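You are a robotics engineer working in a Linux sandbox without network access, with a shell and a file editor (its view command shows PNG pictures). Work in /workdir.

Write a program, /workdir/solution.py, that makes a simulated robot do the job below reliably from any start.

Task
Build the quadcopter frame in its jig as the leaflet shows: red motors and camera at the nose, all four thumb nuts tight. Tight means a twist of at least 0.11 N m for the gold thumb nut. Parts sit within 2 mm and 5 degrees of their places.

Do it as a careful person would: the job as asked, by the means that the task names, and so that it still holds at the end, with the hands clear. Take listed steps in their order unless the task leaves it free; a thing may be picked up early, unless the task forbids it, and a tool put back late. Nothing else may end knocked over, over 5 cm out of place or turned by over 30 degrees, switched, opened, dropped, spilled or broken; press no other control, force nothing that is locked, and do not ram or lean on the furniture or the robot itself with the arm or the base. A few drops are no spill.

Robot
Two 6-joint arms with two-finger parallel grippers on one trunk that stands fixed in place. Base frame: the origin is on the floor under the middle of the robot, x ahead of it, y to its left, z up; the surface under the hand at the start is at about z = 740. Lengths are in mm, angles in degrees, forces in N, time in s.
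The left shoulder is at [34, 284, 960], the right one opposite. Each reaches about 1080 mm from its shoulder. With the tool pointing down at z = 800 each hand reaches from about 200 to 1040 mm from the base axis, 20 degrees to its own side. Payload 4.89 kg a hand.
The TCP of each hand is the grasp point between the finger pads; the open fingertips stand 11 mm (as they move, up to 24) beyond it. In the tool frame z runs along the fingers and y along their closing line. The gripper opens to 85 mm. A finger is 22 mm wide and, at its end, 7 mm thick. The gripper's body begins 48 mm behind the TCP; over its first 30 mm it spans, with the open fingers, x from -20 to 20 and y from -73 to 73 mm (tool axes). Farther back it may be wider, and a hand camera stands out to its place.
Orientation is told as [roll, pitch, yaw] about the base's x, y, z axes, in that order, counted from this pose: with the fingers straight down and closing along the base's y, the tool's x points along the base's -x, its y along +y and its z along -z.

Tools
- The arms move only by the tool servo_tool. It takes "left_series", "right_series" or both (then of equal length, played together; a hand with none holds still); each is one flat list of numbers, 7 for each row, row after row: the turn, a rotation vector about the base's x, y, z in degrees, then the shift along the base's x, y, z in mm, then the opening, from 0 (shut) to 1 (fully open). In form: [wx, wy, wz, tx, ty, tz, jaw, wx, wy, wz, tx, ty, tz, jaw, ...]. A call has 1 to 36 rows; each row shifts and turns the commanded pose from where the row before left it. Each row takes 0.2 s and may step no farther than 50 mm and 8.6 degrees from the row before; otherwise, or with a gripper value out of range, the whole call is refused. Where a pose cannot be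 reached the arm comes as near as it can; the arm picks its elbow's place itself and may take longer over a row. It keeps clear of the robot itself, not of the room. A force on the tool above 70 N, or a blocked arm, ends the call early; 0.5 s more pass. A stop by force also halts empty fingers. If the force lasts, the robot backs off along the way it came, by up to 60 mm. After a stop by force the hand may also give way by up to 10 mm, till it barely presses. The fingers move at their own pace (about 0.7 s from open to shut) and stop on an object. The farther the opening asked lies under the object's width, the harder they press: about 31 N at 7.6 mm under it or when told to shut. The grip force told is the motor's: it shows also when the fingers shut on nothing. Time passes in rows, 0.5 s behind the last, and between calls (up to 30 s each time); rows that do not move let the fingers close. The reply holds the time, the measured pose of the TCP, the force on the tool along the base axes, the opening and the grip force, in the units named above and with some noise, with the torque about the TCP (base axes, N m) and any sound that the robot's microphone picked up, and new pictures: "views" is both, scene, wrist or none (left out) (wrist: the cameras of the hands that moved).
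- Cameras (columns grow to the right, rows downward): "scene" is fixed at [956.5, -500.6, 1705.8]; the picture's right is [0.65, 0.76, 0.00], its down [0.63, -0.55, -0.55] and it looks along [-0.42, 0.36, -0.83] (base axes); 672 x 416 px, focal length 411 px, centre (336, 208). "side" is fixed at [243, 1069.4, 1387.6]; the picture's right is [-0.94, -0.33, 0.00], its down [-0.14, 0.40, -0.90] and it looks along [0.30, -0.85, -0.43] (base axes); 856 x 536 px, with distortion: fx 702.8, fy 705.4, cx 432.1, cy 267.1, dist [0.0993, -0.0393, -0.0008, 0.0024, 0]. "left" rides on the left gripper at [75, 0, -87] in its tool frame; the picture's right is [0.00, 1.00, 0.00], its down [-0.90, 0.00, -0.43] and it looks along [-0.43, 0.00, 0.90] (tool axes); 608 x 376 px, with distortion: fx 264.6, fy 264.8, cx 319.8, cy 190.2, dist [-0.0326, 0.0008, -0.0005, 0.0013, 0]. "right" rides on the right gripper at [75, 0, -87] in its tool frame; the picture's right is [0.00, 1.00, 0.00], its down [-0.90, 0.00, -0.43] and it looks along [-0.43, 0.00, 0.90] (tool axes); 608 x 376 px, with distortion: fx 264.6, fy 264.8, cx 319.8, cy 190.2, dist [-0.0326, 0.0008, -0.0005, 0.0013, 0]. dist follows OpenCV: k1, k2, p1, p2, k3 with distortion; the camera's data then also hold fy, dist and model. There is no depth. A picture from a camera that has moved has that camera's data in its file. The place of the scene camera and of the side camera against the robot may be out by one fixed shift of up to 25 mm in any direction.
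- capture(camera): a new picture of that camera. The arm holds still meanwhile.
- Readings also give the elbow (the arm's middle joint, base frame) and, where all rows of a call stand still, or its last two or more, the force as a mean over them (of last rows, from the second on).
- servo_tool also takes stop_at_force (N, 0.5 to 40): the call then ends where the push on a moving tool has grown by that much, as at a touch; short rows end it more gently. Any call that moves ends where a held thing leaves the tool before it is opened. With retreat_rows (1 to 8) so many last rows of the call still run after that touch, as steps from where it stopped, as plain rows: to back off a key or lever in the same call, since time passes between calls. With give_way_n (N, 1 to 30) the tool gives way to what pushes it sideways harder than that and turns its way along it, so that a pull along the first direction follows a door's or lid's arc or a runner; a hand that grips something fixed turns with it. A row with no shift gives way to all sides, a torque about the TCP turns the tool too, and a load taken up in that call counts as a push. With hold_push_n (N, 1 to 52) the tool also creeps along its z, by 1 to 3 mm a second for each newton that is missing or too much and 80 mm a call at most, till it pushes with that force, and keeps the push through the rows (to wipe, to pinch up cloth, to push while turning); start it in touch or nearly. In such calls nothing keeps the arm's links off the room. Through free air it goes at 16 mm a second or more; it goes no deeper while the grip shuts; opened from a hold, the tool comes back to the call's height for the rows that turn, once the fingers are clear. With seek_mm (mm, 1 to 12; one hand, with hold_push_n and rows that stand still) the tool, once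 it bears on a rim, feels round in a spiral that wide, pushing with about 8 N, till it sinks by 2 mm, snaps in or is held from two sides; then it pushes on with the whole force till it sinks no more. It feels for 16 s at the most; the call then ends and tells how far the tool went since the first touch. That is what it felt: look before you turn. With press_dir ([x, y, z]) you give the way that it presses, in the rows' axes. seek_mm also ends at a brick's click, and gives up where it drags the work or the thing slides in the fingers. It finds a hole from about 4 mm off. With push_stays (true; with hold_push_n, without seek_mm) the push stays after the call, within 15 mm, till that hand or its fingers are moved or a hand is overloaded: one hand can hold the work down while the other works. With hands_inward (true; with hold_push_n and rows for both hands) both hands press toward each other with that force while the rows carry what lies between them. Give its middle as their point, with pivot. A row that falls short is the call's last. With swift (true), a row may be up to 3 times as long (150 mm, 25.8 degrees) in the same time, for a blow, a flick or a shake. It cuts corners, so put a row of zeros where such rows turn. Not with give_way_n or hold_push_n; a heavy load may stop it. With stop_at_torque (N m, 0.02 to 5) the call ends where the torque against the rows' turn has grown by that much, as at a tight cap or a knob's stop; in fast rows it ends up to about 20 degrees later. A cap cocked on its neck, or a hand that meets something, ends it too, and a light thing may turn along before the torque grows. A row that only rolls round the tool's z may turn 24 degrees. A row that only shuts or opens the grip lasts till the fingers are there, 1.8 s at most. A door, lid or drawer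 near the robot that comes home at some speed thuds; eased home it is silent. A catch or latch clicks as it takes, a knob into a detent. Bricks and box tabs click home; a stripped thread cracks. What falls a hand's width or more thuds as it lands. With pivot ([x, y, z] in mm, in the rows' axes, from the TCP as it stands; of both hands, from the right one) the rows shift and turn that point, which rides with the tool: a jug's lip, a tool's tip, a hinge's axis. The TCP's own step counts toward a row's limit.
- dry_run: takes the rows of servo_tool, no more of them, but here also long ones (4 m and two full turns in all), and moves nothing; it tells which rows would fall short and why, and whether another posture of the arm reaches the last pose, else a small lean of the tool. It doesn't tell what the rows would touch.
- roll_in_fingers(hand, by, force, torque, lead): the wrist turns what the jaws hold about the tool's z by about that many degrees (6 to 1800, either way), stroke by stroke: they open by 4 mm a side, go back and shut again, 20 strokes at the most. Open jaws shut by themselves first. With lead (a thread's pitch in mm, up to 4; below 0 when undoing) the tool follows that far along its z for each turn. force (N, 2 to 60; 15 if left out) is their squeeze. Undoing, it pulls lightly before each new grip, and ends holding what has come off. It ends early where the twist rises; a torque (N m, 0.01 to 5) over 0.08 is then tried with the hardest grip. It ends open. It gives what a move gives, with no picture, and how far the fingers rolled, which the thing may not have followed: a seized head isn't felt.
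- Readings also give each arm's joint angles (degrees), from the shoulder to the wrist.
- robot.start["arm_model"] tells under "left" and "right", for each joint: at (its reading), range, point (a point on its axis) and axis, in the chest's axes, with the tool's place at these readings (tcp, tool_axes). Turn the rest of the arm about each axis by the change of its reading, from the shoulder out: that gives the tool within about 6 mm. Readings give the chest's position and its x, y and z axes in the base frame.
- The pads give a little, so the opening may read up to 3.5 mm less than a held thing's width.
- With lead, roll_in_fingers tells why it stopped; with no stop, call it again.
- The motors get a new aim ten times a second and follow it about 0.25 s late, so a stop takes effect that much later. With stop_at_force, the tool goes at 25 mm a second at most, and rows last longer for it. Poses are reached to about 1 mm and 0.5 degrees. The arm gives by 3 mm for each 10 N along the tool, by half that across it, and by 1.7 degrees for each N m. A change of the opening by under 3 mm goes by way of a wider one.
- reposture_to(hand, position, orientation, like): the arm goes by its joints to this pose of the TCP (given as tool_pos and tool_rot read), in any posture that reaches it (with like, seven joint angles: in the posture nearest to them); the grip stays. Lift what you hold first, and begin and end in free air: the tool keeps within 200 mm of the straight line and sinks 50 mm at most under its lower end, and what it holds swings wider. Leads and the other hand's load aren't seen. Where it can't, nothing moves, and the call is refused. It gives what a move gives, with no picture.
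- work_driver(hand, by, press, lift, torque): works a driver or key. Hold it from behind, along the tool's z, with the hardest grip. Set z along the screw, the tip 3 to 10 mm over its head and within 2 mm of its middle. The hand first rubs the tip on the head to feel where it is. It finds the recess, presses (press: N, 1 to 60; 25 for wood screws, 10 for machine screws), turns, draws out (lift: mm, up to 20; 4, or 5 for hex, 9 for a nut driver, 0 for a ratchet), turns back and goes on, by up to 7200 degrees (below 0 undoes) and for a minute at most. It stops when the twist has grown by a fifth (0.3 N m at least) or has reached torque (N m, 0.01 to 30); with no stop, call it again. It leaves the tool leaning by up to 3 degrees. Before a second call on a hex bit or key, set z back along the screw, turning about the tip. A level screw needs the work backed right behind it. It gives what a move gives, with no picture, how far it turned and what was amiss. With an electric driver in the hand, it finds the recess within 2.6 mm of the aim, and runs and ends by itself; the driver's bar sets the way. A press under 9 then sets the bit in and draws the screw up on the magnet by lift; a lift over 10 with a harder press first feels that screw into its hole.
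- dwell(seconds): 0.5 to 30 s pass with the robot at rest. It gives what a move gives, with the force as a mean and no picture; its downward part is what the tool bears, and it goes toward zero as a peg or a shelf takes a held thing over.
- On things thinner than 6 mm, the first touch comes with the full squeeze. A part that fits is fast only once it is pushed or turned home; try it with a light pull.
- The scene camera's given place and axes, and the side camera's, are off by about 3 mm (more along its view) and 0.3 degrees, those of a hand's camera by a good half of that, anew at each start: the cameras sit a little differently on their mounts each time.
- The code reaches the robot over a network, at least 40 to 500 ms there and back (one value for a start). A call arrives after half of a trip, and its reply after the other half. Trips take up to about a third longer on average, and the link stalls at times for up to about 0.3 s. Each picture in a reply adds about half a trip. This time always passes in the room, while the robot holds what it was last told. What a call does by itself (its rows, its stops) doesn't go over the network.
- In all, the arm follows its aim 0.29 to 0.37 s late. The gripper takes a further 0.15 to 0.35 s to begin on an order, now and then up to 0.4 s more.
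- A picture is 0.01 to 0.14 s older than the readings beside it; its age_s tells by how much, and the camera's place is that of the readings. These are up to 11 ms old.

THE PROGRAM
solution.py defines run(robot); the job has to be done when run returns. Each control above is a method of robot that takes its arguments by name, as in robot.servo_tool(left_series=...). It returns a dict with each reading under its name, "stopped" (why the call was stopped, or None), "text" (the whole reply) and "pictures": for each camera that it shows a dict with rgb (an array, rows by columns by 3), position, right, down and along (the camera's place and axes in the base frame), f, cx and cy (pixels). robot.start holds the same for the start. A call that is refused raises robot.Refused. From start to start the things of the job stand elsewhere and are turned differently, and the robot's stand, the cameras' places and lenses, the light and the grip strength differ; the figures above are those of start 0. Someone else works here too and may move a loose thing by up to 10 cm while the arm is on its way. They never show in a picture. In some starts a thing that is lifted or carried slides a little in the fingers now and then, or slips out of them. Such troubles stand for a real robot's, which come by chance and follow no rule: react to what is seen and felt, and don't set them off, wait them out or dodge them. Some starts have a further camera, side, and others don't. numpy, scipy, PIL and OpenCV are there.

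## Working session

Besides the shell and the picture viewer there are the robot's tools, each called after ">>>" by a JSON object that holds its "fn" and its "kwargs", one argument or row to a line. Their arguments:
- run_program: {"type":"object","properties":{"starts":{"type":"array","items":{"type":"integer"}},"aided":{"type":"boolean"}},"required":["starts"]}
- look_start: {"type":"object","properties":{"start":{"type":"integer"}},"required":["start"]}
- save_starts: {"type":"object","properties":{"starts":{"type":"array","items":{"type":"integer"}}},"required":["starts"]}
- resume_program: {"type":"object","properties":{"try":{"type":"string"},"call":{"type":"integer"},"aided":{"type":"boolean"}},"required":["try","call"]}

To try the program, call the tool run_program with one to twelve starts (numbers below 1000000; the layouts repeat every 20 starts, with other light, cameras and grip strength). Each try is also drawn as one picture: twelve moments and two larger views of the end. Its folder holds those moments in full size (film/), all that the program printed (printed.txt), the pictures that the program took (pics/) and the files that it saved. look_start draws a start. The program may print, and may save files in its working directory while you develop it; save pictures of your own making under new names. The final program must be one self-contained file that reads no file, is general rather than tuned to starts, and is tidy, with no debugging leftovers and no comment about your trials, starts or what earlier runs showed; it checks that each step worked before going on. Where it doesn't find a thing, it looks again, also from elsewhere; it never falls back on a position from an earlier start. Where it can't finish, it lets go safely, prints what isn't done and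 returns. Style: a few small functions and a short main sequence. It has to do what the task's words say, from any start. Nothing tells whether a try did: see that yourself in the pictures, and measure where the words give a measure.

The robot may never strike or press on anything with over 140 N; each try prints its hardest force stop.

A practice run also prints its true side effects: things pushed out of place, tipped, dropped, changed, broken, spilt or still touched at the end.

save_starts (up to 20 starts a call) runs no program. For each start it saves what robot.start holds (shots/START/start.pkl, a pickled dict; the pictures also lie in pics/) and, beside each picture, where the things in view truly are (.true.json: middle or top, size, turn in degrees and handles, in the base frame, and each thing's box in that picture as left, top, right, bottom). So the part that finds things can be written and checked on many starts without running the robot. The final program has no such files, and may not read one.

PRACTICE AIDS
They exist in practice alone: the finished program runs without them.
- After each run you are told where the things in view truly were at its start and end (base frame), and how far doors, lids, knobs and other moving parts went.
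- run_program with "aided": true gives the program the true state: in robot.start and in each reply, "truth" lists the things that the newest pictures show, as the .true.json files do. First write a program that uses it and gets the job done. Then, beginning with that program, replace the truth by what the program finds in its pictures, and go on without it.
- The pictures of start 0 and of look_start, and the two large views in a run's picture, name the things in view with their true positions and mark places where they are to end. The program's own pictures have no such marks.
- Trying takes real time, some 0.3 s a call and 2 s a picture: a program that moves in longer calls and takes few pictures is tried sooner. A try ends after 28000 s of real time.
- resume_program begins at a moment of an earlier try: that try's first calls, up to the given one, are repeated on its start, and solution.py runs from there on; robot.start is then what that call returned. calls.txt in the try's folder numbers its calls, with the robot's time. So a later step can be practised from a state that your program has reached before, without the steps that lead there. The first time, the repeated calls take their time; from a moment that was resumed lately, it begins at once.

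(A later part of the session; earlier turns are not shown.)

```bash
cd /workdir && cat src/a_geometry.py src/b_vision.py; cat t26.py x_res.py ed.py
```

```text
"""Builds the quadcopter frame in its jig, in the leaflet's order.

Each hand camera is calibrated on the jig. Parts are found by their colours and measured by
fitting their outlines to a picture's edges: on the table, in the fingers and on the frame.
Lengths are in mm, angles in degrees, forces in N; a pose is a 4 x 4 matrix.
"""
from dataclasses import dataclass, replace
from functools import cached_property
from itertools import product

import cv2
import numpy as np
from numpy.linalg import inv, norm
from scipy.optimize import least_squares
from scipy.spatial import KDTree
from scipy.spatial.transform import Rotation


class Trouble(Exception):
    """A step that could not be done."""


# ---------------------------------------------------------------- poses

UP = np.array([0.0, 0.0, 1.0])


def pose(shift=(0, 0, 0), turn=(0, 0, 0)):
    result = np.eye(4)
    result[:3, :3] = Rotation.from_rotvec(turn, degrees=True).as_matrix()
    result[:3, 3] = shift
    return result


def flat(x=0.0, y=0.0, z=0.0, yaw=0.0):
    return pose((x, y, z), (0, 0, yaw))


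def leaning(angle):
    return pose(turn=(0, angle, 0))


def apply(frame, points):
    return np.asarray(points, float) @ frame[:3, :3].T + frame[:3, 3]


def turn_of(frame):
    return Rotation.from_matrix(frame[:3, :3]).as_rotvec(degrees=True)


def yaw_of(frame):
    return np.degrees(np.arctan2(frame[1, 0], frame[0, 0]))


def tilt_of(frame):
    return np.degrees(np.arccos(np.clip(frame[2, 2], -1, 1)))


def at_height(frame, z):
    return flat(z=z - frame[2, 3]) @ frame


def blend(one, other, share):
    """A pose between two that are turned much alike."""
    mixed = one + share * (other - one)
    return pose(mixed[:3, 3], turn_of(mixed))


def apart(one, other):
    """The level distance between two poses."""
    return norm(one[:2, 3] - other[:2, 3])


def unlike(one, other):
    """How far two poses differ, in mm; a degree counts about as much as a millimetre."""
    return norm((one - other) * (40, 40, 40, 1))


def unit(vectors):
    return vectors / (norm(vectors, axis=-1, keepdims=True) + 1e-9)


# ---------------------------------------------------------------- shapes

def polygon(corners, rounding=0.3):
    """An anticlockwise outline with rounded corners."""
    corners = np.array(corners, float)
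    before = corners + rounding * unit(np.roll(corners, 1, 0) - corners)
    after = corners + rounding * unit(np.roll(corners, -1, 0) - corners)
    t = np.linspace(0, 1, 7)[:, None, None]
    curves = (1 - t) ** 2 * before + 2 * t * (1 - t) * corners + t ** 2 * after
    return curves.transpose(1, 0, 2).reshape(-1, 2)


def mirrored(upper, rounding=0.3):
    """An outline given by its half at y > 0, in the order of rising x."""
    return polygon([(x, -y) for x, y in upper] + upper[::-1], rounding)


def oblong(x0, x1, half_width, rounding=0.3, y=0.0):
    return mirrored([(x0, half_width), (x1, half_width)], rounding) + (0, y)


def disc(x, y, radius):
    angles = np.linspace(0, 2 * np.pi, 36, endpoint=False)
    return np.c_[x + radius * np.cos(angles), y + radius * np.sin(angles)]


@dataclass
class Prism:
    """An upright piece of a shape, or a hole in it. Its rim is sampled every `step` mm."""
    outline: np.ndarray
    bottom: float
    top: float
    step: float = 1.5
    hole: bool = False

    def rim(self):
        """Rows of x, y, the normal toward the air, bottom and top."""
        ring = np.vstack([self.outline, self.outline[:1]])
        run = np.r_[0, np.cumsum(norm(np.diff(ring, axis=0), axis=1))]
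        stations = np.linspace(0, run[-1], int(run[-1] / self.step), endpoint=False)
        behind, here, ahead = (
            np.stack([np.interp((stations + lead) % run[-1], run, axis) for axis in ring.T], 1)
            for lead in (-0.4, 0, 0.4))
        normals = unit(ahead - behind)[:, ::-1] * ((-1, 1) if self.hole else (1, -1))
        return np.c_[here, normals, np.tile((self.bottom, self.top), (len(here), 1))]


class Shape:
    """A rigid thing made of prisms, listed from the bottom up."""
    CELLS_PER_MM = 4

    def __init__(self, *prisms):
        rims = [prism.rim() for prism in prisms]
        self.rims = np.vstack(rims)
        self.next_rims = np.vstack([np.roll(rim, -1, 0) for rim in rims])
        self.corners = np.vstack([self.rims[:, [0, 1, 4]], self.rims[:, [0, 1, 5]]])
        outlines = np.vstack([prism.outline for prism in prisms])
        self.origin = outlines.min(0) - 1
        self.tops = np.full(self.cells(outlines.max(0) + 1)[::-1], -1e3, np.float32)
        self.bottoms = np.zeros_like(self.tops)
        for upper, lower in zip(prisms, prisms[::-1]):
            cv2.fillPoly(self.tops, [self.cells(upper.outline)], -1e3 if upper.hole else upper.top)
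            cv2.fillPoly(self.bottoms, [self.cells(lower.outline)], lower.bottom)

    def cells(self, points):
        return np.round((points[..., :2] - self.origin) * self.CELLS_PER_MM).astype(np.int32)

    def holds(self, points):
        """Which points lie inside the shape."""
        cells = np.clip(self.cells(points), 0, np.array(self.tops.shape[::-1]) - 1)
        index, z = (cells[..., 1], cells[..., 0]), points[..., 2]
        return (self.bottoms[index] <= z) & (z <= self.tops[index])

    @cached_property
    def skin(self):
        """Points on the rims and, every 4 mm, on the top faces."""
        tops = self.tops[::4 * self.CELLS_PER_MM, ::4 * self.CELLS_PER_MM].T
        faces = np.c_[self.origin + 4 * np.argwhere(tops >= 0), tops[tops >= 0]]
        return np.vstack([self.corners, faces])

    def edges(self, eye):
        """Points and directions of the edges seen from the point `eye`."""
        facing, next_facing = (((eye[:2] - rims[:, :2]) * rims[:, 2:4]).sum(1) > 0
                               for rims in (self.rims, self.next_rims))
        lower, upper = np.split(self.corners, 2)
        middle, half = (upper + lower) / 2, (upper - lower) / 2
        toward = np.sign(eye - middle) * UP
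        near, far = middle + toward * half, middle - toward * half
        outward = np.c_[self.rims[:, 2:4], np.zeros(len(near))]
        level = np.cross(UP, outward)
        tall = norm(unit(near - eye) - unit(far - eye), axis=1) > 0.025
        groups = [(near, level, ~facing | tall), (far, level, facing)]
        groups += [(middle + share * half, toward, tall & (facing != next_facing))
                   for share in (-0.6, -0.2, 0.2, 0.6)]
        points, along, beside = np.split(np.vstack(
            [np.c_[points, along, points + 0.5 * outward + 0.2 * toward][chosen]
             for points, along, chosen in groups]), 3, axis=1)
        rays = beside[:, None] + unit(eye - beside)[:, None] * np.arange(0, 45, 1.5)[:, None]
        seen = ~self.holds(rays).any(1)
        return points[seen], along[seen]


CORNERS = [(1, 1), (1, -1), (-1, 1), (-1, -1)]
STUDS = [(38 * sx, 20 * sy) for sx, sy in CORNERS]


def holes(places, bottom, top, radius=2.4):
    return [Prism(disc(x, y, radius), bottom, top, 1.0, hole=True) for x, y in places]


# The jig's frame lies on the table under its middle, with x toward the tail.
JIG = Shape(
    Prism(oblong(-137, 137, 137), 0, 10, 12),
    Prism(oblong(-72, 72, 35), 10, 20, np.inf),
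    Prism(mirrored([(-63.5, 7), (-54.8, 40.2), (-44, 43), (-22.4, 25),
                    (22.4, 25), (44, 43), (54.8, 40.2), (63.5, 7)], 5), 20, 22.5, 3),
    Prism(polygon([(-60.5, 0), (-50.9, -12.3), (-50.9, 12.3)]), 23, 23),
    *[Prism(disc(107.45 * sx, 102.6 * sy, 14.9), 10, 22.5, 3) for sx, sy in CORNERS],
    *[Prism(oblong(x - 4.9, x + 4.9, 10.9), 20, 26.3, 2) for x in (-67.4, 67.4)],
    *[Prism(oblong(-12.9, 12.9, 4.9, y=y), 20, 26.3, 2) for y in (-30.35, 30.35)])
ARM = Shape(
    Prism(mirrored([(-8.7, 8), (25.5, 8), (36, 6.5), (86, 6.5), (102.5, 17), (122, 17), (132, 7)],
                   4), 0, 5.7),
    *holes([(0, 0), (17, 0)], 0, 5.7),
    Prism(oblong(39.3, 47, 4.9, 1), 6, 9.5, 1.0),
    Prism(oblong(66.5, 78, 6.5), 6, 7.5, np.inf),
    Prism(disc(112.8, 0, 16.6), 8, 25.8, 3),
    Prism(disc(112.8, 0, 2.8), 25.8, 41, np.inf))
STACK = Shape(
    Prism(mirrored([(-47, 27), (-26.2, 27), (-18, 22.4),
                    (18, 22.4), (26.2, 27), (47, 27)], 4), 0, 2),
    *holes(STUDS, 0, 2),
    Prism(oblong(-19.8, 19.8, 19.8, 4), 18.5, 19.5),
    *[Prism(oblong(x - 2.3, x + 2.3, 4.9), 19.5, 22.7) for x in (-16, 16)])
DECK = Shape(
    Prism(oblong(-46.9, 46.9, 26.9, 6), 0, 2.2),
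    *holes(STUDS, 0, 2.2),
    Prism(oblong(-25, 25, 15), 2.2, 3.7))
MOUNT_BAR = [Prism(oblong(-7.9, 7.9, 26.8, 6.8), 0.5, 25.5), *holes([(0, 20), (0, -20)], 0, 25.5)]
LENS, HOUSING = Prism(oblong(20, 28, 6), 7, 17, np.inf), Prism(oblong(6, 21, 12, 1.5), 0.7, 23.2)
CAMERA_MOUNT = Shape(LENS, HOUSING, *MOUNT_BAR)
CAMERA_BAR = Shape(LENS, replace(HOUSING, step=np.inf), *MOUNT_BAR)
CAMERA_HOUSING = Shape(LENS, HOUSING, replace(MOUNT_BAR[0], step=np.inf))
TAIL_MOUNT = Shape(
    Prism(oblong(6, 32, 13.2, 2), 2, 19.5), Prism(oblong(12.5, 29.7, 8.5), 19.5, 24.4), *MOUNT_BAR)
NUT = Shape(Prism(disc(0, 0, 7.25), 1, 11.6, 1.0), *holes([(0, 0)], 0, 11.6, 2.2))
NUTS_ON_DECK = Shape(*[Prism(disc(x, y, 7.25), 3.5, 14.1, 1.0) for x, y in STUDS])
NUT_MOUTH = Shape(*holes([(0, 0)], 11.6, 11.6, 2.3))
# The leaflet leans back from the middle of its front edge; it is taken as a solid wedge.
LEAFLET_WIDTH = 420.0
LEAFLET = Shape(*[Prism(oblong(x, 193, LEAFLET_WIDTH / 2), 0, 2 * x, 10) for x in range(0, 136, 5)])


# ---------------------------------------------------------------- measuring in pictures

OPPONENT_COLOURS = np.array([[0.33, 0.34, 0.33], [0.7, -0.7, 0], [0.45, 0.45, -0.9]], np.float32)
MAT_TINT = -0.18 - 0.1j


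def tip_depth(opening):
    """How far the fingertips reach beyond the TCP: they swing on their links."""
    return np.sqrt(57.1 ** 2 - (opening / 2 - 4.9) ** 2) - 32.7


def gripper_boxes(opening):
    """The gripper as boxes (low corner, high corner) in the hand's frame, z upward."""
    half, tip = opening / 2, -tip_depth(opening)
    side = [((-12, half - 0.5, tip - 0.5), (12, half + 9, tip + 40)),
            ((-9, half + 7, tip + 7), (9, half + 17, tip + 40)),
            ((-21, half - 3, tip + 34), (21, half + 36, 60)),
            ((-21, half - 22, tip + 45), (21, half + 36, 60))]
    other_side = [((a[0], -b[1], a[2]), (b[0], -a[1], b[2])) for a, b in side]
    return np.array(side + other_side + [((-32, -45, 44), (32, 45, 80))])


def sample(image, pixels):
    """The image's values at a 2-D array of pixels."""
    pixels = pixels.astype(np.float32)
    return cv2.remap(image, pixels[..., 0], pixels[..., 1], cv2.INTER_CUBIC,
                     borderMode=cv2.BORDER_REPLICATE)


def tints_of(rgb):
    """Colours as complex numbers that don't change with brightness; the angle is the hue."""
    red, green, blue = np.moveaxis(np.log(cv2.GaussianBlur(rgb + 6.0, (0, 0), 0.7)), -1, 0)
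    return red - green + 1j * (green - blue)


def colour_cast(rgb):
    """The tint that grey has in this picture, judged by the blue mat."""
    tints = tints_of(rgb)[rgb[..., 1] > 90]
    warmth = tints.real + tints.imag
    mat = tints[warmth < np.percentile(warmth, 15) + 0.1]
    return complex(np.median(mat.real), np.median(mat.imag)) - MAT_TINT


class View:
    """A hand camera's picture, with the hand's pose and opening and the camera's pose on it."""

    def __init__(self, picture, hand, eye, opening, cast):
        self.rgb, self.hand, self.eye, self.opening = picture["rgb"], hand, eye, opening
        self.focal = np.array([picture["f"], picture.get("fy", picture["f"])])
        self.centre = np.array([picture["cx"], picture["cy"]])
        self.dist = picture.get("dist", np.zeros(5))
        self.opponent = cv2.GaussianBlur(self.rgb @ OPPONENT_COLOURS.T, (0, 0), 0.7)
        self.tints = tints_of(self.rgb) - cast

    @property
    def camera(self):
        return self.hand @ self.eye

    def distort(self, ideal):
        k1, k2, p1, p2, k3 = self.dist
        x, y = ideal[..., 0], ideal[..., 1]
        r = x * x + y * y
        gain = 1 + r * (k1 + r * (k2 + r * k3))
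        return np.stack([x * gain + 2 * p1 * x * y + p2 * (r + 2 * x * x),
                         y * gain + 2 * p2 * x * y + p1 * (r + 2 * y * y)], -1)

    def pixels(self, points):
        local = apply(inv(self.camera), points)
        ideal = np.clip(local[..., :2] / np.maximum(local[..., 2:], 1), -2, 2)
        return self.distort(ideal) * self.focal + self.centre

    def on_level(self, pixels, z):
        """Where the pixels' rays meet the height z."""
        ideal = seen = (np.asarray(pixels, float) - self.centre) / self.focal
        for _ in range(6):
            ideal = ideal + seen - self.distort(ideal)
        place, rays = self.camera[:3, 3], ideal @ self.camera[:3, :2].T + self.camera[:3, 2]
        return place + rays * (z - place[2]) / np.minimum(rays[..., 2:], -0.05)

    def shows(self, points):
        """Which points lie inside the picture and not behind the gripper."""
        pixels = self.pixels(points)
        inside = ((pixels > 3) & (pixels < np.array(self.rgb.shape[1::-1]) - 4)).all(-1)
        rays = apply(inv(self.hand), points) - self.eye[:3, 3] + 1e-9
        for box in gripper_boxes(self.opening):
            cuts = (box - self.eye[:3, 3]) / rays[..., None, :]
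            inside &= np.maximum(cuts.min(-2).max(-1), 0) >= np.minimum(cuts.max(-2).min(-1), 1)
        return inside

    @cached_property
    def open(self):
        """1 for the pixels that look past the gripper, else 0."""
        rows, columns = self.rgb.shape[:2]
        coarse = np.mgrid[1.5:columns:4, 1.5:rows:4].T
        past = self.shows(self.on_level(coarse, self.camera[2, 3] - 300))
        return cv2.resize(past.astype(np.float32), (columns, rows), interpolation=cv2.INTER_NEAREST)

    @cached_property
    def edge_field(self):
        """Each pixel's edge as a vector: up to 1 long, at twice the angle of the edge's normal."""
        slope = cv2.Sobel(self.opponent, -1, 1, 0) + 1j * cv2.Sobel(self.opponent, -1, 0, 1)
        field = ((slope / 8) ** 2).sum(-1)
        field *= self.open / (np.abs(field) + 30)
        return np.dstack([field.real, field.imag])

    def outline(self, shape, where):
        """The shape's visible edge points, their pixels, and the edges' normals in the picture."""
        points, along = shape.edges((inv(where) @ self.camera)[:3, 3])
        shown = self.shows(apply(where, points))
        points, along = points[shown], along[shown]
        pixels = self.pixels(apply(where, points))
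        ahead = self.pixels(apply(where, points + 0.1 * along))
        return points, pixels, unit(ahead - pixels)[:, ::-1] * (1, -1)

    def edges_near(self, pixels, normals, reach):
        """The distance along each normal to the likeliest edge in reach; NaN if there is none."""
        if not len(pixels):
            return np.zeros(0)
        steps = np.arange(-reach - 1, reach + 1.1, 0.5)
        profiles = sample(self.opponent, pixels[:, None] + normals[:, None] * steps[:, None])
        slope = norm(profiles[:, 2:] - profiles[:, :-2], axis=-1)
        before, here, after = slope[:, :-2], slope[:, 1:-1], slope[:, 2:]
        steps = steps[2:-2]
        peak = (here >= before) & (here > after) & (here > 2.5 + 0.025 * profiles[:, 2:-2, 0])
        best = np.arange(len(pixels)), (peak * here * np.exp(-0.7 * (steps / reach) ** 2)).argmax(1)
        fine = 0.25 * (before - after) / np.minimum(before - 2 * here + after, -1e-6)
        return np.where(peak[best], steps[best[1]] + fine[best], np.nan)

    def support(self, shape, where):
        """The share of the shape's visible outline that lies on edges."""
        _, pixels, normals = self.outline(shape, where)
        return np.sum(np.abs(self.edges_near(pixels, normals, 2)) < 1) / max(len(pixels), 30)


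def fit_edges(views, shape, place, spread, reaches):
    """The values for which place(values) lays the shape on the views' edges.

    Each value is expected within about its `spread` of zero.
    """
    spread = np.array(spread, float)
    scaled = np.zeros(len(spread))
    for reach in reaches:
        where, matches = place(scaled * spread), []
        for view in views:
            points, pixels, normals = view.outline(shape, where)
            offsets = view.edges_near(pixels, normals, reach)
            found = np.isfinite(offsets)
            targets = pixels + normals * offsets[:, None]
            matches.append((view, points[found], targets[found], normals[found]))

        def misfit(trial):
            moved = place(trial * spread)
            errors = np.hstack([((view.pixels(apply(moved, points)) - targets) * normals).sum(1)
                                for view, points, targets, normals in matches])
            softened = np.sign(errors) * np.sqrt(np.log1p((4 * errors / reach) ** 2)) * reach / 4
            return np.r_[softened, trial]

        scaled = least_squares(misfit, scaled, method="lm", ftol=1e-4).x
    return scaled * spread


def measure(views, shape, guess, spread, pivot=(0, 0, 0)):
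    """A shape's pose and its support. `spread` frees shifts, and turns about a point of it."""
    middle = pose(apply(guess, pivot))

    def place(values):
        return middle @ pose(values[:3], values[3:]) @ inv(middle) @ guess

    where = place(fit_edges(views, shape, place, spread, (5, 4, 3, 2, 2)))
    return where, np.mean([view.support(shape, where) for view in views])
from dev import *
def pics(run):
    F=sorted(glob.glob(f'runs/{run}/pics/*.png'),key=lambda f:int(os.path.basename(f).split('_')[0])); cast={}; out=[]
    for f in F:
        n=f.split('_')[-1][:-4]
        if n not in('left','right'): continue
        p=json.load(open(f[:-3]+'json')); p['rgb']=cv2.imread(f)[:,:,::-1].copy()
        if n not in cast: cast[n]=colour_cast(p['rgb']); continue
        out.append((p,cast[n]))
    return out
EYE=np.array([[0,.9016,.4326,-75],[1,0,0,0],[0,.4326,-.9016,87],[0,0,0,1]])
def view(pc): return View(pc[0],camera_pose(pc[0])@inv(EYE),EYE,85,pc[1])
if __name__=='__main__':
    P=pics('032_start73')
    plate=mirrored([(-47, 27), (-26.2, 27), (-18, 22.4),(18, 22.4), (26.2, 27), (47, 27)], 4)
    U=replace(FLIGHT_STACK,shape=Shape(Prism(plate,20.7,22.7),*holes(STUDS,20.7,22.7)),colour=GREY,mark=(0,0,22),mark_radius=32)
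    for i in range(61,78):
        v=view(P[i]); c=np.array([613,288,762.])
        t=sample(np.dstack([v.tints.real,v.tints.imag]).astype(np.float32),v.pixels(c[None,None]))[0,0]
        o=[]
        for s in patches(v,U.colour,32,762):
            p=best_fit([v],U,likely_poses(v,U,s))
            if p.support>0.4: o.append((fmt(p.where)[[0,1,5]].round(),round(p.support,2)))
        print(i,v.shows(c[None]),t,o)


_Bench = Bench
class Bench(_Bench):
    def __init__(s, robot):
        st = dict(robot.dwell(seconds=0.5)); st["arm_model"] = {'left': {'at': [10.83, 1.75, 0.0, 97.54, 99.29, 89.99, 10.81], 'range': [[-170.0, 170.0], [-95.0, 112.0], [0.0, 0.0], [2.0, 164.0], [-66.0, 273.0], [-170.0, 170.0], [-175.0, 175.0]], 'point': [[60.0, 420.0, 0.0], [34.1, 284.5, 0.0], [34.1, 284.5, 0.0], [71.4, 410.7, 424.8], [451.4, 338.0, 361.5], [427.5, 213.3, 361.5], [525.7, 194.5, 261.5]], 'axis': [[0.0, 0.0, -1.0], [0.1878, 0.9822, 0.0], [0.0, 0.0, 0.0], [0.1878, 0.9822, 0.0], [-0.1878, -0.9822, 0.0], [0.9822, -0.1878, 0.0], [0.0, 0.0001, 1.0]], 'slides': [False, False, False, False, False, False, False], 'tcp': [525.7, 194.5, 119.5], 'tool_axes': [[-1.0, 0.0003, 0.0], [0.0002, 1.0, -0.0001], [0.0, -0.0001, -1.0]]}, 'right': {'at': [-7.06, 9.51, 0.0, 86.49, 96.11, 90.17, -7.08], 'range': [[-170.0, 170.0], [-95.0, 112.0], [0.0, 0.0], [2.0, 164.0], [-66.0, 273.0], [-170.0, 170.0], [-175.0, 175.0]], 'point': [[60.0, -420.0, 0.0], [77.0, -283.0, 0.0], [77.0, -283.0, 0.0], [130.5, -421.7, 419.2], [517.4, -469.6, 378.2], [533.0, -343.6, 378.2], [632.4, -356.2, 278.4]], 'axis': [[0.0, 0.0, 1.0], [0.1229, 0.9924, 0.0], [0.0, 0.0, 0.0], [0.1229, 0.9924, 0.0], [-0.1229, -0.9924, 0.0], [-0.9924, 0.1229, -0.0019], [0.0015, -0.0031, -1.0]], 'slides': [False, False, False, False, False, False,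 False], 'tcp': [632.6, -356.6, 136.3], 'tool_axes': [[-1.0, -0.0003, -0.0015], [-0.0003, 1.0, -0.0031], [0.0015, -0.0031, -1.0]]}}; st.setdefault("chest position", [0, 0, 960])
        st["pictures"] = {n: robot.capture(camera=n)["pictures"][n] for n in ("left", "right")}
        robot.start = st; _Bench.__init__(s, robot)
    def survey(s):
        for side, j in zip((-1, 1), [[677.96, -10.26, 740.05, 0.0, 0.0, -0.02], [677.99, -10.3, 740.05, 0.0, 0.0, -0.09]]):
            h = s.hands[side]; h.eye = np.array({'left': [[0.005569103590370015, 0.9006974117401907, 0.4344112769826785, -74.73812878420341], [0.999983952760352, -0.004564829699594651, -0.003355078478380607, 0.9532708647885082], [-0.0010388970026532498, 0.43442299066041085, -0.9007083800424436, 88.0626299477336], [0.0, 0.0, 0.0, 1.0]], 'right': [[0.0005001761682907752, 0.9019087714853987, 0.43192628739346267, -74.39179123459634], [0.9999995332534516, -9.406998415001647e-05, -0.0009615839626323125, -0.21838267413333312], [-0.0008266297114087177, 0.4319265667547407, -0.9019083975741568, 86.9674578240661], [0.0, 0.0, 0.0, 1.0]]}[h.name]); s.jig = h.jig = flat(*j[:3], j[5]); h.jaw = min(h.opening, 85)
        s.fixtures = [apply(s.jig, JIG.skin)]; s.fitted = [Part(k, s.jig @ w) for k, w in ARMS + BODY + NUTS]
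STEPS = STEPS[12:]
def sub(path,*pairs):
    p='/workdir/src/'+path; s=open(p).read()
    for a,b in zip(pairs[::2],pairs[1::2]):
        assert s.count(a)==1,(path,a,s.count(a))
        s=s.replace(a,b)
    open(p,'w').write(s)
def between(path,a,b,new):
    p='/workdir/src/'+path; s=open(p).read(); i=s.index(a); j=s.index(b,i+1) if b else len(s)
    open(p,'w').write(s[:i]+new+s[j:])
```

```bash
cd /workdir && cp -r src src_v7 && for s in 69 70 73 71; do echo == $s; cat runs/032_start$s/printed.txt | cut -c1-300; done; tail -22 runs/032_start69/calls.txt | cut -c1-420; ls runs/032_start69
```

```text
== 69
Trying again: the blue motor arm is not where it was seen.
Trying again: the left hand was stopped: stopped in row 8 (left hand): the held thing left the tool; the commanded pose is now the measured one.
Stopped: the left hand was stopped: it fell short.
Not done: tighten the thumb nut at (38, 20)
== 70
Trying again: the left hand was stopped: stopped in row 10 (left hand): the held thing left the tool; the commanded pose is now the measured one.
Trying again: the flight stack has slid in the fingers.
Trying again: the camera mount has slid in the fingers.
A part fell: the left hand was stopped: stopped in row 7 (left hand): the held thing left the tool; the commanded pose is now the measured one.
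Trying again: the camera mount did not slide down to its seat.
Trying again: the camera mount did not slide down to its seat.
Trying again: the camera mount did not slide down to its seat.
Trying again: the camera mount did not slide down to its seat.
Trying again: the camera mount did not slide down to its seat.
Trying again: the camera mount did not slide down to its seat.
Trying again: the camera mount is not in its seat.
Trying again: the camera mount is not in its seat.
Stopped: the camera mount could not be fitted.
Not done: fit the camera mount at (-38, 0); fit the tail mount at (38, 0); fit the top deck at (0, 0); fit the thumb nut at (38, -20); fit the thumb nut at (-38, -20); fit the thumb nut at (38, 20); fit the thumb nut at (-38, 20); square_up the frame at (0, 0); tighten the thumb nut at (-38, 20); ti
== 73
Trying again: the red motor arm did not slide down to its seat.
Trying again: the red motor arm is not where it was seen.
A part fell: the left hand was stopped: stopped in row 36 (left hand): the held thing left the tool; the commanded pose is now the measured one.
Stopped: no loose flight stack was found.
Not done: fit the flight stack at (0, 0); fit the camera mount at (-38, 0); fit the tail mount at (38, 0); fit the top deck at (0, 0); fit the thumb nut at (38, -20); fit the thumb nut at (-38, -20); fit the thumb nut at (38, 20); fit the thumb nut at (-38, 20); square_up the frame at (0, 0); tighte
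== 71
Trying again: the left hand was stopped: stopped in row 15 (left hand): the held thing left the tool; the commanded pose is now the measured one.
Trying again: the left hand was stopped: stopped in row 24 (left hand): the held thing left the tool; the commanded pose is now the measured one.
The frame is built and its four thumb nuts are tight.
647 1888.9 s servo_tool
648 1890.5 s servo_tool
649 1895.0 s servo_tool
650 1895.1 s capture
651 1897.1 s servo_tool
652 1898.7 s servo_tool
653 1900.2 s servo_tool
654 1901.7 s servo_tool
655 1903.9 s servo_tool
656 1904.0 s capture
657 1906.0 s servo_tool
658 1922.6 s roll_in_fingers
659 1924.0 s servo_tool
660 1941.8 s roll_in_fingers
661 1943.2 s servo_tool
662 1959.5 s roll_in_fingers
663 1960.8 s servo_tool
664 1962.5 s servo_tool
665 1964.2 s servo_tool
666 1969.7 s servo_tool
667 1975.6 s servo_tool
668 1981.5 s servo_tool
calls.txt
film
film.png
pics
printed.txt
solution.py
```

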